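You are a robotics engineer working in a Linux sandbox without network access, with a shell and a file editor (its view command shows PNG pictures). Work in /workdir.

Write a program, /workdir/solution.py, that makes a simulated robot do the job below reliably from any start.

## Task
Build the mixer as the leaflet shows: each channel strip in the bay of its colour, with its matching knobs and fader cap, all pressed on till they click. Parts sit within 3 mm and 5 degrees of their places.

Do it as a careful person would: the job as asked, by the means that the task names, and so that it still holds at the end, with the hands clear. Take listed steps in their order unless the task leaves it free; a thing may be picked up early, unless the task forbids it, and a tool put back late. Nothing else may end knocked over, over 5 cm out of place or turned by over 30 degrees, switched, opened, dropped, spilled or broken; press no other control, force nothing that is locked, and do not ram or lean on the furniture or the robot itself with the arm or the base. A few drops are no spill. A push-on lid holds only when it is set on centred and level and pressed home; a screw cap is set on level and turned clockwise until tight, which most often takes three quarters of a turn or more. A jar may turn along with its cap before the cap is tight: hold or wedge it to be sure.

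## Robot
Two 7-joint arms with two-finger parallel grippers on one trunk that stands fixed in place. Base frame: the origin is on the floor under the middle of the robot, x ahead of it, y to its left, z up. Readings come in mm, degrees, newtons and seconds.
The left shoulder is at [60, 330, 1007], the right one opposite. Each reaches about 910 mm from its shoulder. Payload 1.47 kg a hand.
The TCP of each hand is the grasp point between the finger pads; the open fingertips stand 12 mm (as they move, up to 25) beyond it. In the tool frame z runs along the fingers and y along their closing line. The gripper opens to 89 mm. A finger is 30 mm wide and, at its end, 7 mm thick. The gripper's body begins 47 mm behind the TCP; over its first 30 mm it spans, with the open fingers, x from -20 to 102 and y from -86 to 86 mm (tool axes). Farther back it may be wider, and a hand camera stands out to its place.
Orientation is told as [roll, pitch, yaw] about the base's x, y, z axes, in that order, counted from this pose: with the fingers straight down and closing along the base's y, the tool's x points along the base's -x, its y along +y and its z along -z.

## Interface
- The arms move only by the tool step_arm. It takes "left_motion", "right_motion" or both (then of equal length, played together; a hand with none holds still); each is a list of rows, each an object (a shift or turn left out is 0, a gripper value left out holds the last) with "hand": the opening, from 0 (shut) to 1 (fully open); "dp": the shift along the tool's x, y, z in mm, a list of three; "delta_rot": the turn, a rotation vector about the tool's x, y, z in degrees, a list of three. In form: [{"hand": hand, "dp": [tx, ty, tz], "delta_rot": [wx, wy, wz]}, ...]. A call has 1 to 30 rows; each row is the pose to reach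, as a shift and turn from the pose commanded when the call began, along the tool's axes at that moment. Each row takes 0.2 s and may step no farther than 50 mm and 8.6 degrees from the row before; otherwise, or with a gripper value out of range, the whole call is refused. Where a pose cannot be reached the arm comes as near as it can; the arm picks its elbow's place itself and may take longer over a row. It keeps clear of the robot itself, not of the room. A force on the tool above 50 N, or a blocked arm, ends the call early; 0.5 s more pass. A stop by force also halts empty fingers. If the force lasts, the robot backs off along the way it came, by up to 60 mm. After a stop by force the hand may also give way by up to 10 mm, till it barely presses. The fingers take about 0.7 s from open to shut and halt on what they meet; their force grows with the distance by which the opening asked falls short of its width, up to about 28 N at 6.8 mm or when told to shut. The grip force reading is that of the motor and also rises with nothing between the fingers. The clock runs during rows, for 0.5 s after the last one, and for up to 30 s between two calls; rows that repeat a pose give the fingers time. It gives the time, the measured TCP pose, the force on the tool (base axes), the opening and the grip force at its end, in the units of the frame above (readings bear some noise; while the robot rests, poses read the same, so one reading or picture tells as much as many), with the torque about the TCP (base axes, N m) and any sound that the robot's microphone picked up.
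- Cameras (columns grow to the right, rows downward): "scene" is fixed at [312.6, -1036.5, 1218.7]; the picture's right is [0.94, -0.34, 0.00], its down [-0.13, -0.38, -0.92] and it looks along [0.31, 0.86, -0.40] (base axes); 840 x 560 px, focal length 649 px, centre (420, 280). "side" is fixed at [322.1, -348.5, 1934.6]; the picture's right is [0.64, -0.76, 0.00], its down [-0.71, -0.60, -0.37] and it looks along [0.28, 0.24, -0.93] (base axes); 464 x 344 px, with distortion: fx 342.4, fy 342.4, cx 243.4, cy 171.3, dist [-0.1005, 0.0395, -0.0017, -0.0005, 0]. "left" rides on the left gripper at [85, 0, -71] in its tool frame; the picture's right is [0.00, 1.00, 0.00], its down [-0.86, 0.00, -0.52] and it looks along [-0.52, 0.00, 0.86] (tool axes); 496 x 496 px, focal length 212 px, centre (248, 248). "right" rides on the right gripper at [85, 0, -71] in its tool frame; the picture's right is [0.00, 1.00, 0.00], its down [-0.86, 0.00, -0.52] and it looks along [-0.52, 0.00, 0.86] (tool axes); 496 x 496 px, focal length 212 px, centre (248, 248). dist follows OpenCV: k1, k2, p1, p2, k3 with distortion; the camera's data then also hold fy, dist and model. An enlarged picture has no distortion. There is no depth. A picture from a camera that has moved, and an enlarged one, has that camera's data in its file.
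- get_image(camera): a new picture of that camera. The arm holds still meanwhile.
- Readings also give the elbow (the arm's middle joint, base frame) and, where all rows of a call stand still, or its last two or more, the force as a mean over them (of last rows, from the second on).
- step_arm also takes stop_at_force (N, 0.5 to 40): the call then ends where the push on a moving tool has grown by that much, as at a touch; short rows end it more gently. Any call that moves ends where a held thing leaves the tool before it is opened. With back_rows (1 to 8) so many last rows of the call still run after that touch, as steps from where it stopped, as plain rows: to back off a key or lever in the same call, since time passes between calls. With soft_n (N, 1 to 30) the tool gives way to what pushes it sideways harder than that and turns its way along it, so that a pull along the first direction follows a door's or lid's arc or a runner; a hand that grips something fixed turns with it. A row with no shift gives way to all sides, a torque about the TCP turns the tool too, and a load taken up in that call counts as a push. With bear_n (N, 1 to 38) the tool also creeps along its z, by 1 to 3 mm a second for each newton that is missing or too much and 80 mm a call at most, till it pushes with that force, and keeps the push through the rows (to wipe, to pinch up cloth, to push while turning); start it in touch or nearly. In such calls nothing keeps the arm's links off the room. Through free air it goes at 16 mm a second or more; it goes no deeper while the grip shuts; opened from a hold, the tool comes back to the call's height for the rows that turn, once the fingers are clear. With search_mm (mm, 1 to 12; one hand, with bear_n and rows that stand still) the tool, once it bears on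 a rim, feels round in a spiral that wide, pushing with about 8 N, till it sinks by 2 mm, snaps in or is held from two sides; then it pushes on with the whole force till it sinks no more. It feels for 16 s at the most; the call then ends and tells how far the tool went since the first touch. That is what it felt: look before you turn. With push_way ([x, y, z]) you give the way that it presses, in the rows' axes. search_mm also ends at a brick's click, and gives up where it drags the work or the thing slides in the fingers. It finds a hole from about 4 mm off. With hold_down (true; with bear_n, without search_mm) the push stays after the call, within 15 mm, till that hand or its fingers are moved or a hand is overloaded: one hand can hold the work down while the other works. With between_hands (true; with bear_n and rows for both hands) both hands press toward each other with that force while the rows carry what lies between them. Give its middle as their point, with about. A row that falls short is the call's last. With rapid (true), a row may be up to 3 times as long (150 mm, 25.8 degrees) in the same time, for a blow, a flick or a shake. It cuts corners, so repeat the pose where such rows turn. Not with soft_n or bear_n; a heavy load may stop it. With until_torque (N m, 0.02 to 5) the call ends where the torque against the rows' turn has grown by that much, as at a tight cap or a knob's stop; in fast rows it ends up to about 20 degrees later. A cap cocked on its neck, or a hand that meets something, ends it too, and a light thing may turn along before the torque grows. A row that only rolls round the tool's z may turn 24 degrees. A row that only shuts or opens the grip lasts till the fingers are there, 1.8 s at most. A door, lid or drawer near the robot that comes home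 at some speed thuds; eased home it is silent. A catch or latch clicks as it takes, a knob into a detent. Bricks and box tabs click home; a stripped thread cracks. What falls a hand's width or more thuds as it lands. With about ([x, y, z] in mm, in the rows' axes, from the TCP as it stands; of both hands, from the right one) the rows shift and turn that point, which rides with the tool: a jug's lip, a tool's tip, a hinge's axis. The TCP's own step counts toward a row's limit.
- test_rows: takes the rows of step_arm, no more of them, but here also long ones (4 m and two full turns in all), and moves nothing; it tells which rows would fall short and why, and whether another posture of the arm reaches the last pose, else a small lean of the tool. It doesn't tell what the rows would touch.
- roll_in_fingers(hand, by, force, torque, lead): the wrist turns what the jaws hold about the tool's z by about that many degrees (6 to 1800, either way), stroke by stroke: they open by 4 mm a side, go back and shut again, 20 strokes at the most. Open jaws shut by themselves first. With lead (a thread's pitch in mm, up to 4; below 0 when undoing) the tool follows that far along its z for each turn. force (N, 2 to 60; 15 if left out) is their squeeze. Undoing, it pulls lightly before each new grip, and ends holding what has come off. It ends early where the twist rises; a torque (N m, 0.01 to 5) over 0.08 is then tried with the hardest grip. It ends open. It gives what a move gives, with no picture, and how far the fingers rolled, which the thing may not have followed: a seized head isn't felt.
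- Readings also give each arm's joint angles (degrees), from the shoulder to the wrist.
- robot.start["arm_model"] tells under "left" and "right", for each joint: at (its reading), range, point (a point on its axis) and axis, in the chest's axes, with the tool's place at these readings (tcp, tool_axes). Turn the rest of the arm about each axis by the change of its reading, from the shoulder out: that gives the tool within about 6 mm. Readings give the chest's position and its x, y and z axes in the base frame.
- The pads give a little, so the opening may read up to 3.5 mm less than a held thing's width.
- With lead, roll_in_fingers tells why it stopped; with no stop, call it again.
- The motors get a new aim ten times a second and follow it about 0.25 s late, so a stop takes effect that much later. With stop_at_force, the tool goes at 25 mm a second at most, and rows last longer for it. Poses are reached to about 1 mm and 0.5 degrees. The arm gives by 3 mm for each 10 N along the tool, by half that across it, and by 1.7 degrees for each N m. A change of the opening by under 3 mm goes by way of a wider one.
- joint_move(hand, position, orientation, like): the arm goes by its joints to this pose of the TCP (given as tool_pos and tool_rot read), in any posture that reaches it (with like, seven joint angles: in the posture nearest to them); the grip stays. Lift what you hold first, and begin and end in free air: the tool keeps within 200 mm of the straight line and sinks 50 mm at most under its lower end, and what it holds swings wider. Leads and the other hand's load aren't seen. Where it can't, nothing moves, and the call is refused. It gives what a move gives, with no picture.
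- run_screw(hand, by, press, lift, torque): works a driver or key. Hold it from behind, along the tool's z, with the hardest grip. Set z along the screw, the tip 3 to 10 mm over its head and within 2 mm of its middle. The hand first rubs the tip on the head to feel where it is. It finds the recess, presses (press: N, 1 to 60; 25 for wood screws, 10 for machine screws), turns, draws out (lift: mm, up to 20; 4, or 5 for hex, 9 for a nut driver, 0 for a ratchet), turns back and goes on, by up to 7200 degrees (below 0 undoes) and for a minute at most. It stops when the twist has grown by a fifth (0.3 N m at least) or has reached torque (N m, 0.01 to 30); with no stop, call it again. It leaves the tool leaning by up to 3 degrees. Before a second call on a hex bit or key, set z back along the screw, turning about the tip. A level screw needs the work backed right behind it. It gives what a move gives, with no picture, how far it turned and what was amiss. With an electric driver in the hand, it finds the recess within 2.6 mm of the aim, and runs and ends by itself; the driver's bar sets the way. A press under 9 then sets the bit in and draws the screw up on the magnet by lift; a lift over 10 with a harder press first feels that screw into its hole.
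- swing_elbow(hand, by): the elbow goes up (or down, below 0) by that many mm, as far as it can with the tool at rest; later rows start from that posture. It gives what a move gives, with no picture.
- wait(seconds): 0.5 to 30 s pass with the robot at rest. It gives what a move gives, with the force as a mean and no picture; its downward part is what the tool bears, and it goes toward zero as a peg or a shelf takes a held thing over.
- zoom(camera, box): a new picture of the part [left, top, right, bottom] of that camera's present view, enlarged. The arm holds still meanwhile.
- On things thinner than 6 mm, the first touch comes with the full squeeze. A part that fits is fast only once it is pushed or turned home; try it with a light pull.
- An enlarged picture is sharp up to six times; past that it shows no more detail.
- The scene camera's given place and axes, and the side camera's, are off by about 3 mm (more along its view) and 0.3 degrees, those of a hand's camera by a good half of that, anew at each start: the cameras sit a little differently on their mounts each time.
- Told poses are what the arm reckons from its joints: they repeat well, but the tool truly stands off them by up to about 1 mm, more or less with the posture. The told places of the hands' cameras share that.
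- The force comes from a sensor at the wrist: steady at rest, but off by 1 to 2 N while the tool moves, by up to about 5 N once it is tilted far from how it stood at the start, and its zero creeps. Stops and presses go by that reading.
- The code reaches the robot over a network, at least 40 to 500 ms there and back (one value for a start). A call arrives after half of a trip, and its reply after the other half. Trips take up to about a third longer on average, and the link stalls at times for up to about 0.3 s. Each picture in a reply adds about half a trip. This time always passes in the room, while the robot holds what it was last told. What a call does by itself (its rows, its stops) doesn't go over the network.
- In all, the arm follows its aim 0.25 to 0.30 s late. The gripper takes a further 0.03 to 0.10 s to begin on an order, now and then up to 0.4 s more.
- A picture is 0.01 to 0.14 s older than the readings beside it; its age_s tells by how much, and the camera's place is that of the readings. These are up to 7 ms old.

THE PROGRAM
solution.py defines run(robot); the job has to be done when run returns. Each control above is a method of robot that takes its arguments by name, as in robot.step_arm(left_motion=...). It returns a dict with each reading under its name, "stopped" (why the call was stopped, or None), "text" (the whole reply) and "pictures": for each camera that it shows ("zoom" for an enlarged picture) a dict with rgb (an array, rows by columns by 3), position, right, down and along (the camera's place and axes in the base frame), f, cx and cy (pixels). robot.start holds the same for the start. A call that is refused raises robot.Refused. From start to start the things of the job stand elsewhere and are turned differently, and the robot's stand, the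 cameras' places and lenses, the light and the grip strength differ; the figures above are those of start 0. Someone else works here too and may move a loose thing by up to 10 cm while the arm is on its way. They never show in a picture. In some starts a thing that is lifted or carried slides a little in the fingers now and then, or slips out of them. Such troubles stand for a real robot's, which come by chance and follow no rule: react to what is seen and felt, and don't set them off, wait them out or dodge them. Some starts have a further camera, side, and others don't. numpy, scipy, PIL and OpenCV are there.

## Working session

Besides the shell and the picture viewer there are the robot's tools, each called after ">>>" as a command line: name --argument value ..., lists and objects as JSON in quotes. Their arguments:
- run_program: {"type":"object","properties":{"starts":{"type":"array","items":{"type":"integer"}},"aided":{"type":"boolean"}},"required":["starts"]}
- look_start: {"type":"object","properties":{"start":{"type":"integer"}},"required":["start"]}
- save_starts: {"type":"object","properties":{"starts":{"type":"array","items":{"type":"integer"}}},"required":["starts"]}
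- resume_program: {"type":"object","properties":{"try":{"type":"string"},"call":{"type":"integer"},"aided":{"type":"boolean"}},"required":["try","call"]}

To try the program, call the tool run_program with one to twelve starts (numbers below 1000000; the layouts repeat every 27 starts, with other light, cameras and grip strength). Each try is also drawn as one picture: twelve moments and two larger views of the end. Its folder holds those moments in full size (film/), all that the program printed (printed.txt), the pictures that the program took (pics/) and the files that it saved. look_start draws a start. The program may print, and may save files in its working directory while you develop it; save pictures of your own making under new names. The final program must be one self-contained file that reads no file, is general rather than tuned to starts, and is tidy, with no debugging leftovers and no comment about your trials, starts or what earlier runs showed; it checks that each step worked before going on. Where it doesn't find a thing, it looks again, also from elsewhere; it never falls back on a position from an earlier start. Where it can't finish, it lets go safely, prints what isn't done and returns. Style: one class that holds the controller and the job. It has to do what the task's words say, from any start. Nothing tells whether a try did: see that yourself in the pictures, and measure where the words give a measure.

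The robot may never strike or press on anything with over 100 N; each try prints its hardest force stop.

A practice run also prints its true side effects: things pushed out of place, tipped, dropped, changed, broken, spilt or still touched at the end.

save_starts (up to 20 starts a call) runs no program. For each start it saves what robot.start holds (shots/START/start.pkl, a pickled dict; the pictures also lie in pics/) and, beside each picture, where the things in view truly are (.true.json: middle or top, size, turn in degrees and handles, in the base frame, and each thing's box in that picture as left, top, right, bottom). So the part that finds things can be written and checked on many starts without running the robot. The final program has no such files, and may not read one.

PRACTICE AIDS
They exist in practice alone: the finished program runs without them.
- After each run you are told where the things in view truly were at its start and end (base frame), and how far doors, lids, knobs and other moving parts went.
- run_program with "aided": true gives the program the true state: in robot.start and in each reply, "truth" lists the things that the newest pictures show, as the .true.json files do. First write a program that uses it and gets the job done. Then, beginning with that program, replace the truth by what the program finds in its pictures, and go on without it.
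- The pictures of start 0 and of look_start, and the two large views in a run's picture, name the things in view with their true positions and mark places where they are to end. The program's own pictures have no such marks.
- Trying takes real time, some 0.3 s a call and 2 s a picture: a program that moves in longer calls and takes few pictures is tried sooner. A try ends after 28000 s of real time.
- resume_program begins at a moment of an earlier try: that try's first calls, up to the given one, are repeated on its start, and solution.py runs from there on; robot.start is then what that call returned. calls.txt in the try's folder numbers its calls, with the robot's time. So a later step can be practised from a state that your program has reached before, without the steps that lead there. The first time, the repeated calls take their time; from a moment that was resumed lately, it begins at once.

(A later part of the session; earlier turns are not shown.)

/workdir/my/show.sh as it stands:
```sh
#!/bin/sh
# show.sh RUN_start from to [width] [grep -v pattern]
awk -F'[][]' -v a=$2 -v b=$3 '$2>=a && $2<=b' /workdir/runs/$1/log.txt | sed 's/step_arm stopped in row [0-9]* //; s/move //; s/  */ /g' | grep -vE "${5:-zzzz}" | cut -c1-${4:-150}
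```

```bash
cd /workdir; grep -hE 'straighten|STRESS turn' runs/024_start438/log.txt runs/024_start447/log.txt runs/024_start443/log.txt runs/024_start432/log.txt | awk '/STRESS turn/{n=7} n>0{print; n--}' | sed 's/  */ /g' | cut -c1-110 | grep -v 'fit straighten' | head -36; echo; grep -h 'pointer straighten' runs/024_*/log.txt | awk '{a=$NF; if(a<0)a=-a; h[(a<2)?"<2":(a<4.5)?"<4.5":(a<8)?"<8":">=8"]++} END{for(k in h) print k,h[k]}'; sh my/show.sh 024_start438 591 615 130 | head -14
```

```text
[591] !! STRESS turn yellow front knob -10
[604] pointer straighten -8.0 yaw -9.2
[607] move straighten err [-0.2 0.1 -0.4] F [0.2, 1.1, 0.1]
[610] pointer straighten 0.5 yaw 0.9
[630] !! STRESS turn green front knob 14
[645] pointer straighten 14.0 yaw 14.3
[648] move straighten err [ 0.2 -0.1 0.8] F [0.9, 3.8, 2.2]
[651] pointer straighten 2.5 yaw 4.1
[371] !! STRESS turn green rear knob 19
[385] pointer straighten 18.0 yaw 18.3
[388] move straighten err [0.2 0.1 0.2] F [2.0, 0.3, 1.4]
[391] pointer straighten -2.0 yaw -1.2
[688] !! STRESS turn white front knob 10
[700] pointer straighten 11.0 yaw 10.8
[703] move straighten err [-0.2 -0.1 -0. ] F [1.1, -0.2, -0.6]
[706] pointer straighten 0.5 yaw 0.9
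[312] !! STRESS turn yellow rear knob -17
[327] pointer straighten -17.0 yaw -17.0
[330] move straighten err [-0.2 -0.2 0.6] F [0.7, 0.6, 1.1]
[333] pointer straighten -1.5 yaw -1.7

<4.5 11
<2 80
>=8 6
<8 2
[591] !! STRESS turn yellow front knob -10
[597] fit measure_held q0.89 s23 d [0.2 2.5 0.1] [-0.1 -0.1 0.3] at [762.4 -46.8 83.6]
[597] pointer measure_held 1.5 yaw -8.4
[597] fit sight q0.87 s56 d [-1.1 0.9 -0.1] [0. 0. 0.1] at [732.3 -48.1 41.3]
[601] (right hand): TOUCH | heard: snap F [0.4, 1.1, 0.6] w 15.2
[601] press put_on err [0.2 0.4 6.3] F [0.4, 1.1, 0.6]
[604] fit straighten q0.78 s24 d [-0.1 -0.3 -0.8] [ 0.1 0.1 -1.2] at [761. -6.3 54.6]
[604] pointer straighten -8.0 yaw -9.2
[606] step_arm | heard: pop F [-0.8, 1.0, 0.1] w 15.2
[607] straighten err [-0.2 0.1 -0.4] F [0.2, 1.1, 0.1]
[610] fit straighten q0.80 s25 d [-0.1 -0.4 0.4] [-0.1 0. 0.3] at [761. -6.5 55.8]
[610] pointer straighten 0.5 yaw 0.9
[613] press push_home yellow front knob err [0.5 0.1 5.2] F [-1.8, -0.2, 5.6]
```

```bash
cd /workdir; ls; wc -l src/*.py; cat my/build.sh; ls my | head -100
```

```text
my
pics
runs
shots
solution.py
src
start0
   71 src/00_head.py
  188 src/10_geometry.py
  161 src/20_views.py
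  191 src/30_fit.py
  226 src/40_find.py
  159 src/50_plan.py
  608 src/80_builder.py
 1604 total
#!/bin/sh
cd /workdir; cat src/*.py > solution.py
[ "$1" = dev ] && cat my/debug.py >> solution.py
python -c "import solution" && rm -rf __pycache__; wc -l solution.py
base.py
build.sh
cal.py
cal0.pkl
cams.py
collect.py
data.py
debug.py
debug_021.py
e1.py
e2.py
e3.py
e30.py
e31.py
e32.py
e4.py
ed.py
ex1.py
exlib.py
held.py
lib.py
lint.py
lying.pkl
m.png
m2.png
mkres.py
mock.py
mont.py
mounts.py
o.png
reach.pkl
reg.out
reg.py
rep.sh
scene_0.png
scene_12.png
scene_18.png
scene_24.png
scene_6.png
sheet.py
show.sh
sights.pkl
snaps.py
src_018
src_021
src_023
src_024
t.pkl
t.py
t10.py
t11.py
t12.py
t13.py
t14.py
t15.py
t2.py
t20.py
t21.py
t22.py
t23.py
t24.py
t25.py
t26.py
t27.py
t28.py
t29.py
t3.py
t30.py
t31.py
t32.py
t33.py
t4.py
t5.py
t6.py
t7.py
t8.py
t9.py
vis.py
x.py
x1.py
x2.py
x3.py
```

```bash
cd /workdir; cat src/00_head.py src/10_geometry.py src/20_views.py
```

```text
"""Builds the modular mixer: strips into their bays, then rear knobs, front knobs and fader caps.

Lengths are in mm and angles in degrees. Poses are 4 x 4 matrices along the base's axes, with z
counted from the desk's top. A part's x points to the mixer's rear when it is in its seat.
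"""
import functools
import itertools
import re
from types import SimpleNamespace as Record

import cv2
import numpy as np
from scipy.optimize import least_squares, linear_sum_assignment
from scipy.spatial.transform import Rotation

# The robot.
SIDES = {'left': 1, 'right': -1}
FULL_OPENING = 88.8
WRIST_BACK, WRIST_ASIDE, WRIST_REACH = 247.0, 76.0, 638.0
POSTURE_WEIGHTS = np.array([0, 0, 1 / 60, 0, 1 / 130, 0, 1 / 150])
TOOL_DOWN = np.diag([-1.0, 1.0, -1.0])
LOOK_TILT = 31.0

# Ways for a move by the joints: their greatest change in a stage, and how far the path is bowed up.
ROUTES = ((360, 0), (100, 10), (50, 0), (35, 15), (25, 45))

# The desk: its rough height, its trays, the grid of its maps, and camera places, headings and tilts that cover it.
DESK, TRAY, TRAY_SIZES = 760.0, 8.0, ((172, 252), (190, 320))
CELL, MAP_CORNER, MAP_SHAPE = 2.0, np.array([350.0, -850.0]), (400, 850)
SURVEY = {'right': [((640, -560, 300), 0, 31), ((800, -450, 300), -10, 31), ((560, -440, 300), 40, 50),
                    ((640, -330, 300), 0, 31), ((660, -280, 320), -40, 15), ((780, -240, 300), 10, 31),
                    ((640, -90, 300), 20, 31)],
          'left': [((640, 480, 320), 0, 31), ((560, 380, 300), -40, 50), ((660, 250, 320), 0, 31),
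                   ((680, 250, 320), 40, 15), ((700, 20, 320), -20, 31)]}

# The kit. Colours are given by their range of hue and least saturation, solids by the corners of boxes.
HUES = {'red': (-12, 10, 0.42), 'yellow': (33, 62, 0.42), 'green': (95, 155, 0.2), 'blue': (208, 235, 0.3)}
COLOURS = (*HUES, 'white')
DECK, BAYS = 40.5, (84, 42, 0, -42, -84)
SOLIDS = {kind: np.array(boxes, float) for kind, boxes in {
    'knob': [((-8, -4, -8.5), (8, 4, 8.5)), ((-4, -8, -8.5), (4, 8, 8.5))],
    'cap': [((-12, -7, -6.5), (12, 7, 6.5))],
    'strip': [((-80, -20.6, 17), (80, 20.6, 20)), ((-72.5, -17, -17), (57.3, 17, 17)),
              ((55, -3, 20), (61, 3, 33)), ((18, -3, 20), (24, 3, 33)), ((-44, -1.5, 20), (-35.5, 1.5, 32))],
    'frame': [((-85, -120, -DECK), (120, 120, 2)), ((90, -108, 0), (120, 108, 20))]}.items()}
RESTING = {'knob': {(0, 0, 0): 360, (180, 0, 0): 360, (0, 90, 0): 15, (0, 25, 0): 45},
           'cap': dict.fromkeys([(0, 0, 0), (180, 0, 0), (90, 0, 0), (0, 90, 0), (0, 25, 0), (25, 0, 0)], 15)}
TOPS = {'knob': 8.5, 'cap': 6.5, 'strip': 20.0}
BODIES = {'knob': ((0, 0, 0), (8, 8, 8.5)), 'cap': ((0, 0, 0), (12, 7, 6.5)),
          'strip': ((-7, 0, 1.5), (80, 20.6, 18.5))}

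# The leaflet's steps: name and kind of the parts, their colours, and their x and z in the frame.
LEAFLET = [('strip', 'strip', ('green', 'yellow', 'red'), 7.9, -16.0),
           ('strip', 'strip', ('white', 'blue'), 7.9, -16.0),
           ('rear knob', 'knob', COLOURS, 65.9, 14.0),
           ('front knob', 'knob', COLOURS, 28.9, 14.0),
           ('fader cap', 'cap', COLOURS, -32.0, 14.0)]

# Pressing home with the fingertips: their opening, and for each push how far ahead on the part, and its force.
PUSHES = {'strip': (22, ((-10, 8), (-45, 14), (30, 14))),
          'knob': (0, ((-2, 8), (-2, 14), (0, 18))),
          'cap': (0, ((-2.5, 14), (-5, 18), (0, 22)))}

# Planning: the height from which a strip is let into its bay, and costs.
STRIP_DROP = 16.0
REGRIP, BARRED = 5.0, 30.0

# Seconds after which nothing new is begun.
TIME_LIMIT = 2400


# ---------------------------------------------------------------- geometry

def turn(vector):
    """Rotation matrix of a rotation vector in degrees."""
    return Rotation.from_rotvec(vector, degrees=True).as_matrix()


def turn_of(matrix):
    """Rotation vector, in degrees, of a rotation matrix."""
    return Rotation.from_matrix(matrix).as_rotvec(degrees=True)


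def yawed(angle):
    return turn([0, 0, angle])


def pose(place=(0, 0, 0), axes=np.eye(3)):
    result = np.eye(4)
    result[:3, :3], result[:3, 3] = axes, place
    return result


def shifted(frame, by):
    return pose(frame[:3, 3] + by, frame[:3, :3])


def raised(frame, by):
    return shifted(frame, [0, 0, by])


def apply(frame, points):
    return np.asarray(points, float) @ frame[:3, :3].T + frame[:3, 3]


def apply_each(frames, points):
    return points @ frames[:, :3, :3].transpose(0, 2, 1) + frames[:, None, :3, 3]


def unit(vector):
    return vector / np.linalg.norm(vector, axis=-1, keepdims=True)


def wrap(angle):
    return (angle + 180) % 360 - 180


def bearing(vector):
    """Direction of a vector seen from above, in degrees."""
    return np.degrees(np.arctan2(*np.asarray(vector).T[1::-1]))


def apart(a, b):
    """Distance and angle between two poses."""
    return np.linalg.norm(a[:3, 3] - b[:3, 3]), np.linalg.norm(turn_of(a[:3, :3].T @ b[:3, :3]))


def midway(a, b):
    return pose((a[:3, 3] + b[:3, 3]) / 2, a[:3, :3] @ turn(turn_of(a[:3, :3].T @ b[:3, :3]) / 2))


def aim(heading, tilt):
    """Tool axes with the camera toward heading and the fingers swung that way by tilt."""
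    return yawed(heading) @ turn([0, -tilt, 0]) @ np.diag([1.0, -1.0, -1.0])


def heading_of(tool):
    return wrap(bearing(tool[..., :3, 1]) + 90)


def box_corners(low, high):
    return np.array(list(itertools.product(*zip(low, high))), float)


def box_points(low, high, pitch):
    """A grid of points on the faces of a box."""
    axes = [np.linspace(a, b, int(np.ceil((b - a) / pitch)) + 1) for a, b in zip(low, high)]
    grid = np.stack(np.meshgrid(*axes), -1).reshape(-1, 3)
    return grid[np.any((grid == low) | (grid == high), 1)]


# ---------------------------------------------------------------- arm

def arm_chain(model, joints):
    """Tool poses, joint points and joint axes for an array of joint readings."""
    frames = np.tile(np.eye(4), (len(joints), 1, 1))
    points, axes = [], []
    for point, axis, change in zip(model.points, model.axes, (joints - model.joints).T):
        points.append(frames[:, :3, :3] @ point + frames[:, :3, 3])
        axes.append(frames[:, :3, :3] @ axis)
        step = np.tile(np.eye(4), (len(joints), 1, 1))
        step[:, :3, :3] = turn(np.outer(change, axis))
        step[:, :3, 3] = point - step[:, :3, :3] @ point
        frames = frames @ step
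    return frames @ model.tool, np.stack(points, 1), np.stack(axes, 1)


def strain(joints):
    """How far postures are from the easy one: elbow up, wrist in mid range."""
    return np.sum((joints * POSTURE_WEIGHTS) ** 2, axis=-1)


def solve(model, goals, joints, easing):
    """Joint readings that put the tool at the goals, found from given ones, and whether each gets there.

    The first easing steps also draw them toward the easy posture."""
    for step in range(easing + 10):
        tools, points, axes = arm_chain(model, joints)
        twist = np.radians(turn_of(goals[..., :3, :3] @ tools[:, :3, :3].transpose(0, 2, 1)))
        error = np.hstack([goals[..., :3, 3] - tools[:, :3, 3], 200 * twist])
        levers = np.cross(axes, tools[:, None, :3, 3] - points)
        jacobian = np.radians(np.concatenate([levers, 200 * axes], 2)).transpose(0, 2, 1)
        ease = -joints * (POSTURE_WEIGHTS / POSTURE_WEIGHTS.max()) ** 2 * (0.6 if step < easing else 0)
        wanted = error[..., None] - jacobian @ ease[..., None]
        back = jacobian.transpose(0, 2, 1)
        change = ease + (back @ np.linalg.solve(jacobian @ back + 0.02 * np.eye(6), wanted))[..., 0]
        change /= np.maximum(1, np.abs(change).max(1, keepdims=True) / 20)
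        joints = np.clip(joints + change, model.limits[:, 0] + 10, model.limits[:, 1] - 10)
    return joints, np.linalg.norm(error, axis=1) < 1


def postures(model, goal):
    """The different joint readings that put the tool at goal, the least strained first."""
    out = bearing(goal[:3, 3] - model.points[0]) * model.axes[0][2]
    seeds = [[out, 25, 0, 100, forearm, 40, wrist] for forearm in (-100, 0, 100) for wrist in (-120, 0, 120)]
    joints, reached = solve(model, goal, np.array(seeds, float), 35)
    found = []
    for posture in sorted(joints[reached], key=strain):
        if all(np.abs(posture - other).max() > 20 for other in found):
            found.append(posture)
    return found


def route(model, start, end, stride, arch):
    """Postures from start to end, about stride apart, with the tool on a line that is bowed up by arch."""
    shares = np.linspace(0, 1, int(np.abs(end - start).max() // stride) + 2)[:, None]
    stages = start + shares * (end - start)
    tools = arm_chain(model, stages)[0]
    tools[:, :3, 3] = np.linspace(*tools[[0, -1], :3, 3], len(tools)) + np.sin(np.pi * shares) * [0, 0, arch]
    return solve(model, tools, stages, 0)[0]


def glide(model, start, goal, step, turn_step=8.0):
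    """Poses on the straight way from start to goal, turning on the side away from the wrist's stop."""
    headings = []
    for tool in (start, goal):
        outward = bearing(tool[:3, 3] - model.points[0])
        headings.append(outward + wrap(heading_of(tool) - outward))
    swing = headings[1] - headings[0]
    if apart(start, goal)[1] < 20:
        swing = wrap(swing)
    rest = turn_of(yawed(-swing) @ goal[:3, :3] @ start[:3, :3].T)
    way = goal[:3, 3] - start[:3, 3]
    count = int(np.ceil(max(np.linalg.norm(way) / step,
                            (abs(swing) + np.linalg.norm(rest)) / turn_step, 0.5)))
    return [pose(start[:3, 3] + way * t, yawed(swing * t) @ turn(rest * t) @ start[:3, :3])
            for t in np.arange(1, count + 1) / count]


# ---------------------------------------------------------------- gripper

def fingertip(opening):
    """How far the fingertips stand beyond the TCP."""
    return np.interp(opening, [0, 14, 41, 65, FULL_OPENING], [24.8, 25, 23.5, 19.5, 12.5])


def gripper_boxes(opening):
    """Pads, fingers, links, body and camera as (low, high) corners in the tool frame."""
    half, tip = opening / 2, fingertip(opening)
    side = [((-16, half, tip - 40), (16, half + 6.5, tip)),
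            ((-9, half + 6, tip - 40), (9, half + 12, tip - 11)),
            ((-14, half + 2, -50), (14, half + 17, tip - 40)),
            ((-7, half + 10, -60), (7, half + 33, tip - 50)),
            ((-7, half + 25, -80), (7, half + 44, -40))]
    mirrored = [((a[0], -b[1], a[2]), (b[0], -a[1], b[2])) for a, b in side]
    return side + mirrored + [((-24, -50, -90), (24, 50, -47)), ((-48, -20, -112), (-24, 20, -76)),
                              ((-45, -50, -260), (45, 50, -110)), ((70, -20, -95), (103, 20, -58))]


@functools.cache
def gripper_points(opening):
    """Points spread over the gripper, closely on the fingers, in the tool frame."""
    return np.vstack([box_points(low, high, 5 if high[2] > -10 else 14 if low[2] > -200 else 40)
                      for low, high in gripper_boxes(opening)])


@functools.cache
def solid_points(kind, pitch):
    return np.vstack([box_points(low, high, pitch) for low, high in SOLIDS[kind]])


# ---------------------------------------------------------------- pictures

def lens_of(picture):
    return pose(picture['position'], np.column_stack([picture[k] for k in ('right', 'down', 'along')]))


def project(view, points):
    local = (np.asarray(points, float) - view.lens[:3, 3]) @ view.lens[:3, :3]
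    return local[..., :2] / np.maximum(local[..., 2:], 1) * view.f + view.centre


def rays(view, pixels):
    flat = (np.asarray(pixels, float) - view.centre) / view.f
    return unit(np.concatenate([flat, np.ones_like(flat[..., :1])], -1) @ view.lens[:3, :3].T)


def hidden(eye, points, boxes):
    """Whether one of the boxes lies between the eye and each point."""
    way = points - eye + 1e-9
    result = np.zeros(way.shape[:-1], bool)
    for low, high in boxes:
        first, second = (low - eye) / way, (high - eye) / way
        enter, leave = np.minimum(first, second).max(-1), np.maximum(first, second).min(-1)
        result |= (enter < leave) & (enter < 0.997) & (enter > 0)
    return result


def behind_gripper(view, points, margin):
    boxes = [(np.subtract(low, margin), np.add(high, margin)) for low, high in gripper_boxes(view.opening)]
    inward = np.linalg.inv(view.tool)
    return hidden(apply(inward, view.lens[:3, 3]), apply(inward, points), boxes[:11])


def unblocked(view):
    """Mask of the pixels that the gripper does not cover."""
    height, width = view.rgb.shape[:2]
    pixels = np.stack(np.meshgrid(np.arange(2, width, 4), np.arange(2, height, 4)), -1)
    free = ~behind_gripper(view, view.lens[:3, 3] + 400 * rays(view, pixels), 3)
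    return cv2.resize(free.astype(np.uint8), (width, height), interpolation=cv2.INTER_NEAREST)


def calibrate(views):
    """Correction of the camera's told pose, and the desk's level, from points that several views show."""
    sift = cv2.SIFT_create(1500, contrastThreshold=0.015)
    features = [sift.detectAndCompute(cv2.cvtColor(view.rgb, cv2.COLOR_RGB2GRAY), unblocked(view))
                for view in views]
    sights = []
    for first, second in itertools.combinations(range(len(views)), 2):
        for best, other in cv2.BFMatcher().knnMatch(features[first][1], features[second][1], 2):
            if best.distance < 0.75 * other.distance:
                sights.append([(index, *features[index][0][key].pt)
                               for index, key in ((first, best.queryIdx), (second, best.trainIdx))])
    sights = np.array(sights)
    lenses = np.array([view.lens for view in views])[sights[..., 0].astype(int)]
    flat = (sights[..., 1:] - 0.25 - views[0].centre) / views[0].f
    local = unit(np.concatenate([flat, np.ones_like(flat[..., :1])], -1))

    def meet(change):
        moved = lenses @ pose(change[:3], turn(change[3:]))
        ways = np.einsum('nkij,nkj->nki', moved[..., :3, :3], local)
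        normal, base = np.cross(ways[:, 0], ways[:, 1]), moved[:, 1, :3, 3] - moved[:, 0, :3, 3]
        spread = np.linalg.norm(normal, axis=1) + 1e-9
        depth = np.sum(np.cross(base, ways[:, 1]) * normal, 1) / spread ** 2
        miss = np.sum(normal * base, 1) / spread / np.maximum(depth, 100) * views[0].f
        return miss, moved[:, 0, :3, 3] + depth[:, None] * ways[:, 0], (spread > 0.15) & (depth > 100)

    def residuals(change, on_desk):
        miss, points, _ = meet(change)
        softened = 0.4 * np.sign(miss) * np.sqrt(np.log1p((miss / 0.4) ** 2))
        level = points[on_desk, 2].mean() if np.any(on_desk) else 0
        return np.r_[softened[usable], change / np.repeat([4, 0.3], 3), level / 0.7]

    miss, _, usable = meet(np.zeros(6))
    usable &= np.abs(miss) < 6
    change, on_desk = np.zeros(6), []
    for _ in range(2):
        change = least_squares(residuals, change, args=(on_desk,)).x
        miss, points, _ = meet(change)
        on_desk = usable & (np.abs(miss) < 0.7) & (np.abs(points[:, 1]) < 450) & (np.abs(points[:, 2]) < 12)
        level = commonest(points[on_desk, 2], 2) if on_desk.any() else 0.0
        on_desk &= np.abs(points[:, 2] - level) < 3
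    return pose(change[:3], turn(change[3:])), level


def commonest(values, width):
    """The middle of the densest cluster of values."""
    near = np.abs(values[:, None] - values[::5]) < width
    return np.median(values[near[:, near.sum(0).argmax()]])


def disc(radius):
    return cv2.getStructuringElement(cv2.MORPH_ELLIPSE, (2 * int(radius) + 1,) * 2)


def hsv_of(rgb):
    hue, saturation, value = cv2.split(cv2.cvtColor(rgb.astype(np.float32) / 255, cv2.COLOR_RGB2HSV))
    return (hue + 60) % 360 - 60, saturation, value


def likeness(view, colour):
    """How much each pixel looks like a part's colour, from 0 to 1."""
    smooth = cv2.GaussianBlur(view.rgb, (0, 0), 0.8)
    hue, saturation, value = hsv_of(smooth)
    if colour not in HUES:
        brightness = np.log((smooth.min(2) / 255 + 0.02) / np.median(value[view.free > 0]))
        return np.clip((brightness + 0.5) / 1.5, 0, 1) * np.clip((0.33 - saturation) / 0.12, 0, 1)
    low, high, least = HUES[colour]
    return np.clip(np.minimum(hue - low, high - hue) / 4 + 0.5, 0, 1) * np.clip(3 * saturation / least - 2, 0, 1)


# ---------------------------------------------------------------- maps of the desk

def cell_of(points):
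    """Row and column of the map cells under points."""
    cells = np.rint((np.asarray(points)[..., :2] - MAP_CORNER) / CELL).astype(int)
    return tuple(np.moveaxis(np.clip(cells, 0, np.subtract(MAP_SHAPE, 1)), -1, 0))


def place_of(rows, columns):
    return np.stack([rows, columns], -1) * CELL + MAP_CORNER


def from_above(view, image, height):
    """An image of the view, laid on the map as it would lie on a level plane."""
    plane = np.array([[0, CELL, MAP_CORNER[0]], [CELL, 0, MAP_CORNER[1]], [0, 0, height], [0, 0, 1]])
    camera = np.array([[view.f, 0, view.centre[0]], [0, view.f, view.centre[1]], [0, 0, 1]])
    return cv2.warpPerspective(image, camera @ np.linalg.inv(view.lens)[:3] @ plane, MAP_SHAPE[::-1],
                               flags=cv2.INTER_LINEAR | cv2.WARP_INVERSE_MAP)


def votes(views, images, height):
    """For each map cell at a height: the sum of the views' images there, and how many views show it."""
    total = sum(from_above(view, np.dstack([image * view.free, view.free]).astype(np.float32), height)
                for view, image in zip(views, images))
    return total[..., 0], total[..., 1]


def blobs(views, colour, height, widths, lengths):
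    """Patches of a colour and size at a height, with how clearly each stands out from around it."""
    total, seen = votes(views, [likeness(view, colour) for view in views], height)
    share = cv2.GaussianBlur(total / np.maximum(seen, 1.5), (0, 0), widths[0] / 6 / CELL)
    found = []
    for level in np.arange(0.2, 0.9, 0.05):
        _, labels, stats, _ = cv2.connectedComponentsWithStats((share > level).astype(np.uint8))
        for label in np.flatnonzero(stats[:, cv2.CC_STAT_AREA] * CELL ** 2 > 0.7 * widths[0] * lengths[0])[1:]:
            left, top, columns, rows, area = stats[label]
            places = place_of(*np.nonzero(labels[top:top + rows, left:left + columns] == label))
            spread, axes = np.linalg.eigh(np.cov(places.T))
            width, length = np.sqrt(12 * np.abs(spread))
            if not (widths[0] < width < widths[1] and lengths[0] < length < lengths[1]
                    and area * CELL ** 2 > 0.75 * width * length):
                continue
            place = np.append(places.mean(0) + np.array([top, left]) * CELL, height)
            same = [blob for blob in found if np.linalg.norm(blob.place - place) < lengths[1] / 3]
            if same:
                same[0].clarity += 1
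            else:
                found.append(Record(colour=colour, place=place, yaw=bearing(axes[:, 1]), clarity=1))
    return found
```

```bash
cd /workdir; cat src/30_fit.py src/40_find.py
```

```text
# ---------------------------------------------------------------- models made of edges

def line(start, end, first, second, count, weight=1.0, inner=0.4):
    """Samples of a straight edge between two faces: point, direction, both normals, two weights.

    weight counts where the edge is an outline, inner where both of its faces are seen."""
    start, end = np.array(start, float), np.array(end, float)
    steps = (np.arange(count) + 0.5) / count
    return [(*(start + t * (end - start)), *unit(end - start), *first, *second, weight, inner) for t in steps]


def rectangle(low, high, z, counts, up=1, flat=False, **weights):
    """A level rectangle: the rim of a box's top or bottom, or if flat a marking on it."""
    corners = [(low[0], low[1], z), (high[0], low[1], z), (high[0], high[1], z), (low[0], high[1], z)]
    sides = [(0, -1, 0), (1, 0, 0), (0, 1, 0), (-1, 0, 0)]
    return [sample for k in range(4) for sample in
            line(corners[k], corners[(k + 1) % 4], (0, 0, up), (0, 0, up) if flat else sides[k],
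                 counts[k % 2], **weights)]


def uprights(low, high, count):
    """The four upright edges of a box."""
    return [sample for (x, a), (y, b) in itertools.product(((low[0], -1), (high[0], 1)), ((low[1], -1), (high[1], 1)))
            for sample in line((x, y, low[2]), (x, y, high[2]), (a, 0, 0), (0, b, 0), count)]


def slope(around, rise):
    """Normal of a round face, at an angle around its axis and an angle above the level."""
    return yawed(around) @ turn([0, -rise, 0])[:, 0]


def ring(radius, z, below, above, **weights):
    return [sample for around in range(0, 360, 15) for sample in
            line(yawed(around) @ (radius, -1, z), yawed(around) @ (radius, 1, z),
                 slope(around, below), slope(around, above), 1, **weights)]


def flank(low, high, count):
    """Outline samples of a cone's side, from one (radius, height) to another."""
    rise = bearing([high[1] - low[1], low[0] - high[0]])
    return [sample for around in range(0, 360, 15) for sample in
            line(yawed(around) @ (low[0], 0, low[1]), yawed(around) @ (high[0], 0, high[1]),
                 slope(around - 7.5, rise), slope(around + 7.5, rise), count, inner=0)]


def make_model(samples, boxes=()):
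    table = np.array(samples, float)
    return Record(points=table[:, :3], directions=table[:, 3:6], first=table[:, 6:9], second=table[:, 9:12],
                  outline=table[:, 12], inner=table[:, 13], boxes=[np.array(box, float) for box in boxes])


def knob_model():
    return make_model(ring(3.2, -8.5, -90, -90) + ring(8.45, -8.5, -90, 0) + flank((7.95, -4), (7.5, 7.7), 5)
                      + ring(7.5, 7.7, 2, 50, inner=0) + ring(7.03, 8.6, 50, 90, inner=0.8)
                      + rectangle((1.5, -0.65), (6.5, 0.65), 8.7, (5, 0), flat=True, inner=1.2))


def cap_model():
    body = (-11.95, -6.95, -6.5), (11.95, 6.95, 3.5)
    return make_model(rectangle(*body, -6.5, (8, 5), up=-1) + uprights(*body, 4)
                      + rectangle((-11.5, -6.5), (11.5, 6.5), 6.35, (8, 5), inner=0.6)
                      + rectangle((-0.65, -5.8), (0.65, 5.8), 6.5, (0, 5), flat=True, inner=1.2)
                      + rectangle((-4.5, -1.8), (4.5, 1.8), -6.5, (4, 2), up=-1, flat=True, inner=0.6))


def fader_scale(x, y, z):
    """The slot and the ticks on a plate whose top has its middle at x, y, z."""
    samples = rectangle((x - 64.2, y - 1.7), (x - 5, y + 1.7), z, (8, 1), flat=True, inner=1)
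    for tick, aside in itertools.product(x - 6.65 - 8 * np.arange(8), (y - 9, y + 9)):
        samples += rectangle((tick - 0.48, aside - 3), (tick + 0.48, aside + 3), z, (0, 1), flat=True, inner=0.6)
    return samples


def strip_model():
    plate, body = ((-80, -20.6, 17), (80, 20.6, 20)), ((-72.5, -17, -17), (57.3, 17, 17))
    return make_model(rectangle(*plate, 20, (20, 8), inner=0.7) + rectangle(*plate, 17, (20, 8), up=-1, inner=0.2)
                      + rectangle((-71.7, -16.2), (56.5, 16.2), -16.2, (12, 6), up=-1, weight=0.6, inner=0.2)
                      + uprights((-72.5, -17, -14), (57.3, 17, 15), 5) + fader_scale(0, 0, 20), [plate, body])


def frame_model(empty):
    """The bays' labels, the rims of the empty bays and the plates in the others."""
    samples = []
    for side, is_empty in zip(BAYS, empty):
        samples += rectangle((91.95, side - 18.7), (101.35, side + 18.7), 18.8, (2, 5), flat=True, inner=1)
        if is_empty:
            samples += rectangle((-65.7, side - 17.65), (65.7, side + 17.65), 0, (10, 4), flat=True, inner=1)
        else:
            samples += rectangle((-72.1, side - 20.45), (87.9, side + 20.45), 4, (10, 4), flat=True, inner=1)
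            samples += fader_scale(7.9, side, 4)
    return make_model(samples)


MODELS = {'knob': knob_model(), 'cap': cap_model(), 'strip': strip_model()}


# ---------------------------------------------------------------- fitting

def edge_image(view, colour):
    """Edge strength by direction (two layers, at double angle) and likeness to a colour."""
    level = cv2.GaussianBlur(np.log(view.rgb.astype(np.float32) + 20), (0, 0), 1.0)
    across, down = (cv2.Sobel(level, -1, *order) / 8 for order in ((1, 0), (0, 1)))
    return np.dstack([np.sum(across ** 2 - down ** 2, 2), np.sum(2 * across * down, 2),
                      likeness(view, colour)]).astype(np.float32)


def sample_image(image, pixels):
    pixels = pixels.astype(np.float32)
    return np.concatenate([cv2.remap(image, pixels[k:k + 30000], None, cv2.INTER_LINEAR,
                                     borderMode=cv2.BORDER_REPLICATE) for k in range(0, len(pixels), 30000)])


def match_edges(model, poses, view, image, reach, coloured, blockers):
    """For each pose and sample: its lever, the direction across it, its weight, and the best edge near it."""
    axes, eye = poses[:, :3, :3].transpose(0, 2, 1), view.lens[:3, 3]
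    levers = model.points @ axes
    points = levers + poses[:, None, :3, 3]
    own_eye = np.einsum('kij,kj->ki', axes, eye - poses[:, :3, 3])[:, None]
    facing = [np.sum(unit(own_eye - model.points) * normal, -1) for normal in (model.first, model.second)]
    outline = (facing[0] > 0) ^ (facing[1] > 0)
    weights = np.where(outline, model.outline, model.inner * np.clip(np.minimum(*facing) / 0.3, 0, 1))
    pixels = project(view, points)
    weights *= np.all((pixels > 3) & (pixels < np.array(image.shape[1::-1]) - 4), -1)
    weights *= ~hidden(own_eye, model.points, [(low + 1, high - 1) for low, high in model.boxes])
    across = unit(np.cross(points - eye, model.directions @ axes))
    across *= np.where(np.sum(across * ((model.first + model.second) @ axes), -1) < 0, -1, 1)[..., None]
    shown = np.nonzero(weights)
    covered = behind_gripper(view, points[shown], 0.7)
    for frame, boxes in blockers:
        covered |= hidden(apply(np.linalg.inv(frame), eye), apply(np.linalg.inv(frame), points[shown]), boxes)
    weights[shown] *= ~covered
    shown = np.nonzero(weights)
    offsets, strengths = np.zeros((2, *weights.shape))
    if len(shown[0]):
        per_mm = project(view, points[shown] + across[shown]) - pixels[shown]
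        scale = np.median(np.linalg.norm(per_mm, axis=1))
        step = np.clip(reach * scale / 10, 0.7, 2.5) / scale
        gap = int(np.ceil(2.5 / scale / step))
        steps = step * np.arange(-int(reach / step) - gap, int(reach / step) + gap + 1)
        profile = sample_image(image, pixels[shown][:, None] + steps[:, None] * per_mm[:, None])
        along = project(view, points[shown] + (model.directions @ axes)[shown]) - pixels[shown]
        double = 2 * np.arctan2(along[:, 1:], along[:, :1]).astype(np.float32)
        energy = np.maximum(-profile[..., 0] * np.cos(double) - profile[..., 1] * np.sin(double), 1e-9)
        before, middle, after = (energy[:, gap + k:len(steps) - gap + k] for k in (-1, 0, 1))
        strength = middle / (np.hypot(profile[..., 0], profile[..., 1])[:, gap:-gap] + 0.0005)
        strength *= (middle >= before) & (middle >= after)
        if coloured:
            fall = np.clip(2 * (profile[:, :-2 * gap, 2] - profile[:, 2 * gap:, 2]), 0, 1)
            strength = np.where(outline[shown][:, None], np.sqrt(strength) * (0.4 + 0.6 * fall), strength)
        best = np.arange(len(strength)), np.argmax(strength / (1 + (steps[gap:-gap] / reach) ** 2), 1)
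        a, b, c = (np.sqrt(values[best]) for values in (before, middle, after))
        offsets[shown] = steps[gap:-gap][best[1]] + step * np.clip((c - a) / (4 * b - 2 * a - 2 * c + 1e-9), -0.5, 0.5)
        strengths[shown] = strength[best]
    return levers, across, weights, offsets, strengths


def fit(model, views, guesses, spread, reach, colour=None, axes=np.eye(3), blockers=()):
    """The pose, near one of the guesses, at which a model's edges lie best on the pictures' edges.

    spread tells how far the guesses may be off, along and about the axes. Returns the pose with
    its quality (the share of the edges that were found) and score (found less missing)."""
    images = [edge_image(view, colour) for view in views]
    guesses = np.array(guesses).reshape(-1, 4, 4)
    poses = guesses.copy()
    both = np.kron(np.eye(2), axes)
    prior = both @ np.diag(np.append(spread[:3], np.radians(spread[3:])) ** -2.0) @ both.T
    pixel = np.median([np.linalg.norm(view.lens[:3, 3] - poses[0, :3, 3]) / view.f for view in views])
    reaches = np.maximum([*np.geomspace(reach, 0.9, 7), 0.8, 0.8], 2 * pixel)
    for done, reach in enumerate(reaches, 1):
        matches = [match_edges(model, poses, view, image, reach, colour, blockers)
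                   for view, image in zip(views, images)]
        levers, across, weights, offsets, strengths = (np.concatenate(part, 1) for part in zip(*matches))
        found = weights * strengths / (1 + (2 * offsets / reach) ** 2)
        scores = np.sum(found - 0.4 * weights, 1)
        if done == len(reaches):
            best = scores.argmax()
            return Record(pose=poses[best], score=scores[best] / len(views),
                          quality=found[best].sum() / max(weights[best].sum(), 10))
        trust = found / (1 + (2 * offsets / reach) ** 2) / (0.5 * reach) ** 2
        rows = np.concatenate([across, np.cross(levers, across)], -1)
        drift = np.hstack([poses[:, :3, 3] - guesses[:, :3, 3],
                           np.radians(turn_of(poses[:, :3, :3] @ guesses[:, :3, :3].transpose(0, 2, 1)))])
        weighted = (rows * trust[..., None]).transpose(0, 2, 1)
        change = np.linalg.solve(weighted @ rows + prior, weighted @ offsets[..., None] - prior @ drift[..., None])
        poses[:, :3, 3] += change[:, :3, 0]
        poses[:, :3, :3] = turn(np.degrees(change[:, 3:, 0])) @ poses[:, :3, :3]
        if done > 1:
            keep = np.argsort(-scores)[:max(6, len(poses) // 3)]
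            poses, guesses = poses[keep], guesses[keep]


# ---------------------------------------------------------------- finding things

def find_frame(views, empty):
    """The frame's pose, guessed from patches that look like its labels, or None."""
    labels = [blob for colour in HUES for blob in blobs(views, colour, DECK + 19, (5, 16), (28, 46))]
    guesses = [pose(blob.place, yawed(blob.yaw % 180 - 90)) @ pose([-96.75, -side, -19])
               for blob in labels for side in BAYS]
    if not guesses:
        return None
    found = fit(frame_model(empty), views, guesses, [5, 5, 3, 0.3, 0.3, 6], 7)
    return found if found.quality > 0.45 else None


def colour_share(views, colour, points):
    """How much the points look like a colour in the views, on average."""
    total, seen = np.sum([cv2.remap(np.dstack([likeness(view, colour) * view.free, view.free]).astype(np.float32),
                                    project(view, points)[None].astype(np.float32), None, cv2.INTER_LINEAR)[0]
                          for view in views], (0, 1))
    return total / max(seen, 1)


def read_labels(views, frame):
    """The colour of each bay."""
    table = [[colour_share(views, colour, apply(frame, [(96.75, side + y, 19) for y in (-12, -6, 0, 6, 12)]))
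              for colour in COLOURS] for side in BAYS]
    return [COLOURS[k] for k in linear_sum_assignment(table, maximize=True)[1]]


def patch_centre(views, colour, near):
    """The middle of the small patch of a colour that the views agree on, near a place."""
    across = np.arange(-30, 31, 1.5)
    offsets = np.stack(np.meshgrid(across, across, np.arange(-6, 13, 2)), -1).reshape(-1, 3)
    scores = []
    for view in views:
        scale, image = view.f / np.linalg.norm(near - view.lens[:3, 3]), likeness(view, colour).astype(np.float32)
        image = cv2.GaussianBlur(image, (0, 0), 6 * scale) - cv2.GaussianBlur(image, (0, 0), 12 * scale)
        scores.append(sample_image(image, project(view, near + offsets)[:, None])[:, 0].clip(0))
    return near + offsets[np.argmax(np.prod(scores, 0) * np.exp(-np.sum(offsets ** 2, 1) / 30 ** 2))]


def turned_all_round(frame, step):
    return [frame @ pose(axes=yawed(angle)) for angle in range(0, 360, step)]


def scattered(frame, by):
    return [shifted(frame, (x, y, 0)) for x, y in itertools.product((-by, 0, by), repeat=2)]


def measure_strip(views, colour, near, blockers):
    """The fit of a strip that stands, leans or lies about along the x of a pose."""
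    match = functools.partial(fit, MODELS['strip'], views, colour=colour, blockers=blockers)
    level = pose(near[:3, 3], yawed(bearing(near[:3, 0])))
    tips = [(0, 0, 0), (0, 8, 0), (0, -8, 0), (20, 0, 0), (-20, 0, 0), (85, 0, 0), (-85, 0, 0)]
    shifts = list(itertools.product((-8, 8), (-8, 0, 8), (-5, 5)))
    fits = [match([level @ pose(shift, yawed(yaw) @ turn(tip)) for shift in shifts], [15, 15, 10, 15, 15, 15], 14)
            for tip in tips for yaw in (0, 180)]
    best = max(fits, key=lambda found: found.score)
    guesses = [scattered(turned, 2) for turned in turned_all_round(best.pose, 180)]
    return Record(kind='strip', **vars(match(guesses, [4] * 6, 4)))


def lying_about(kind, centre, coarse=1):
    """Poses of a knob or cap in all the ways in which it may rest around a centre."""
    return [turned @ pose(axes=turn(tip)) for tip, step in RESTING[kind].items()
            for turned in turned_all_round(pose(centre), step * coarse)]


def measure_small(views, colour, near, blockers):
    """The fit of a knob or of a cap, whichever is better, in any posture near a pose.

    Its colour, if that sets it off, leads to the part; the last fit goes by edges alone."""
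    if colour:
        centres = patch_centre(views, colour, near[:3, 3]) + [(0, 0, -4), (0, 0, 1)]
    else:
        centres = near[:3, 3] + [(0, 0, 0), (-7, 0, -2), (7, 0, -2), (0, -7, -2), (0, 7, -2)]
    fits = []
    for kind in RESTING:
        match = functools.partial(fit, MODELS[kind], views, blockers=blockers)
        rough = match([lying_about(kind, centre) for centre in centres], [5, 5, 6, 25, 25, 25], 6, colour)
        rough = match([rough.pose, *lying_about(kind, rough.pose[:3, 3])], [3, 3, 3, 25, 25, 25], 4, colour)
        for flip in (0, 180):
            found = match(rough.pose @ pose(axes=turn([flip, 0, 0])), [3, 3, 3, 25, 25, 25], 3, colour)
            found = match(turned_all_round(found.pose, 10 if kind == 'knob' else 360), [1, 1, 1, 8, 8, 15], 1)
            fits.append(Record(kind=kind, **vars(found)))
    return max(fits, key=lambda found: found.score)


def scan_plate(views, kind, strip, taken):
    """The best fit of a knob or cap anywhere on a strip's plate, away from the places that are taken."""
    fits = []
    for x in range(-72, 80, 7):
        centres = [apply(strip, (x, y, 28)) for y in range(-21, 22, 7)]
        guesses = [lying_about(kind, centre, 2) for centre in centres
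                   if all(np.linalg.norm(centre - place) > 13 for place in taken)]
        fits.append(fit(MODELS[kind], views, guesses, [4, 4, 3, 12, 12, 15], 4))
    return max(fits, key=lambda found: found.score)


def pointed(view, knob, widest):
    """A knob's pose, turned by up to widest so that its x lies along its pointer: a line unlike both of its sides."""
    image = cv2.GaussianBlur(cv2.cvtColor(view.rgb.astype(np.float32) / 255, cv2.COLOR_RGB2Lab), (0, 0), 1.0)
    turns = np.array([knob @ pose(axes=yawed(angle)) for angle in np.arange(-widest, widest, 0.5)])
    across, aside, along = np.meshgrid([-0.85, -0.45, 0.45, 0.85], np.arange(-0.8, 0.81, 0.1),
                                       np.arange(1.8, 6.3, 0.2), indexing='ij')
    lines = np.stack([along, across + aside, np.full_like(along, 8.7)], -1)
    samples = sample_image(image, project(view, apply_each(turns, lines.reshape(-1, 3))))
    a, b, c, d = np.moveaxis(samples.reshape(len(turns), *lines.shape), 1, 0)
    ridge = np.sqrt(np.clip((a - b) * (d - c), 0, None).sum(-1)).mean(-1)
    return turns[ridge.max(1).argmax()]


def measure_held(view, part, expected):
    """The fit of a part in the fingers, where it may have slid a little; a knob may have turned, a strip tipped."""
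    match, axes = functools.partial(fit, MODELS[part.kind], [view]), view.tool[:3, :3]
    colour = part.colour if part.kind == 'strip' else None
    guesses = [shifted(expected, axes @ (x, y, 0)) for x in (-4, -2, 0, 2, 4) for y in (-2, 0, 2)]
    steady = match(guesses, [3, 3, 2, 0.7, 0.7, 2], 3, colour)
    if part.kind == 'knob':
        steady.pose = pointed(view, steady.pose, 45)
    if part.kind != 'strip':
        return steady
    guesses = [pose(expected[:3, 3] + axes @ (x, 0, z), turn(axes[:, 1] * angle) @ expected[:3, :3])
               for x, z, angle in itertools.product((-8, -4, 0, 4, 8), (-4, 0, 4, 8), range(-20, 21, 10))]
    tipped = match(guesses, [4, 3, 4, 2, 8, 2], 4, colour, axes)
    return tipped if tipped.score > steady.score + 3 else steady


def covers(thing, place, margin=0):
    """Whether a place lies within a thing's outline, seen from above."""
    corners = apply(thing.pose, np.vstack([box_corners(*box) for box in SOLIDS[thing.kind]]))
    return cv2.pointPolygonTest(cv2.convexHull(corners[:, :2].astype(np.float32)), place[:2].tolist(), True) > -margin


def rests_in(part, seat):
    """Whether a part sits in a seat, though not yet down in it."""
    own = np.linalg.inv(seat) @ part.pose
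    along = {'strip': own[0, 0], 'cap': abs(own[0, 0]), 'knob': 1}[part.kind]
    return np.linalg.norm(own[:2, 3]) < 3.5 and own[2, 3] < TOPS[part.kind] + 2 and min(own[2, 2], along) > 0.97


def without_parts(view, parts):
    """The view with the pixels of known things masked out."""
    free = view.free.copy()
    for part in parts:
        corners = apply(part.pose, np.vstack([box_corners(low - 2, high + 2) for low, high in SOLIDS[part.kind]]))
        if np.all(apply(np.linalg.inv(view.lens), corners)[:, 2] > 50):
            cv2.fillConvexPoly(free, cv2.convexHull(project(view, corners).astype(np.int32)), 0)
    return Record(**{**vars(view), 'free': free})


def surface_mask(view):
    """Pixels that show the desk's wood or a tray's grey mat."""
    hue, saturation, value = hsv_of(cv2.GaussianBlur(view.rgb, (0, 0), 0.8))
    value /= np.median(value[view.free > 0])
    wood = (hue > 0) & (hue < 38) & (saturation < 0.6) & (saturation * value < 0.9) & (value > 0.35)
    grey = (saturation < 0.25) & (value > 0.5) & (value < 1.8)
    either = cv2.morphologyEx((wood | grey).astype(np.uint8), cv2.MORPH_CLOSE, disc(1))
    return cv2.morphologyEx(either | 1 - view.free, cv2.MORPH_OPEN, disc(5)) > 0


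def warmth(view):
    """How much warmer in colour each pixel is than the picture's usual one."""
    red, _, blue = cv2.split(cv2.GaussianBlur(view.rgb.astype(np.float32), (0, 0), 0.8) + 10)
    level = np.log(red / blue)
    return np.clip(level - np.median(level[view.free > 0]), -0.4, 0.4)


def depth_within(size, angle, offsets):
    """How far inside a turned rectangle lie places that are given from its middle."""
    return np.min(np.divide(size, 2) - np.abs(offsets @ yawed(angle)[:2, :2]), -1)


def map_trays(views):
    """The map cells of the trays: rectangles of their sizes with a warm rim around a cool mat."""
    total, seen = votes(views, map(warmth, views), TRAY)
    trays, places = np.zeros(MAP_SHAPE, bool), place_of(*np.indices(MAP_SHAPE))
    for size in TRAY_SIZES:
        warm, matches = total / np.maximum(seen, 1) * ~trays, []
        for angle in np.arange(-30, 30.1, 1.5):
            depth = depth_within(size, angle, places[:191, :191] - places[95, 95])
            rim, mat = (depth > 0) & (depth < 6), (depth > 8) & (depth < 20)
            contrast = cv2.filter2D(warm, -1, rim / rim.sum() - mat / mat.sum(), borderType=cv2.BORDER_CONSTANT)
            matches.append((contrast.max(), angle, np.unravel_index(contrast.argmax(), MAP_SHAPE)))
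        contrast, angle, cell = max(matches)
        if contrast > 0.15:
            trays |= depth_within(size, angle, places - places[cell]) > 0
    return trays


def stamped(heights, parts):
    """A height map with parts set into it."""
    heights = heights.copy()
    for part in parts:
        points = apply(part.pose, solid_points(part.kind, 1.4))
        np.maximum.at(heights, cell_of(points), points[:, 2].astype(np.float32))
    return heights


def keep_out(frame):
    """Heights of the leaflet that leans behind the frame, and of walls around the work area."""
    x, y = np.moveaxis(place_of(*np.indices(MAP_SHAPE)), -1, 0)
    behind, aside = x - frame[0, 3], y - frame[1, 3]
    leaflet = np.clip(2.7 * (behind - 150), 0, 300) * (np.abs(aside) < 290)
    return np.where((behind > 260) | (np.abs(y) > 840), 300, leaflet).astype(np.float32)


def map_clutter(views, parts, front):
    """Heights of the trays and of what stands on the desk: space is free where views look through it."""
    views = [without_parts(view, parts) for view in views]
    surfaces = [surface_mask(view) for view in views]
    heights, standing = np.zeros(MAP_SHAPE, np.float32), np.ones(MAP_SHAPE, bool)
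    standing[:cell_of([front, 0])[0]] = False
    for height in range(12, 72, 6):
        through, seen = votes(views, surfaces, height)
        standing &= (through < np.minimum(1.5, 0.4 * seen)) & (seen > 1.5)
        heights[standing] = height + 4
    heights = cv2.morphologyEx(heights, cv2.MORPH_OPEN, disc(2))
    shaded = cv2.dilate(stamped(np.zeros_like(heights), parts), disc(24 / CELL)) > 0
    count, labels = cv2.connectedComponents((heights > 0).astype(np.uint8))
    for label in range(1, count):
        if shaded[labels == label].mean() > 0.8:
            heights[labels == label] = 0
    heights = cv2.morphologyEx(heights, cv2.MORPH_CLOSE, disc(10))
    return cv2.dilate(np.maximum(heights, np.float32(TRAY) * map_trays(views)), disc(1))
```

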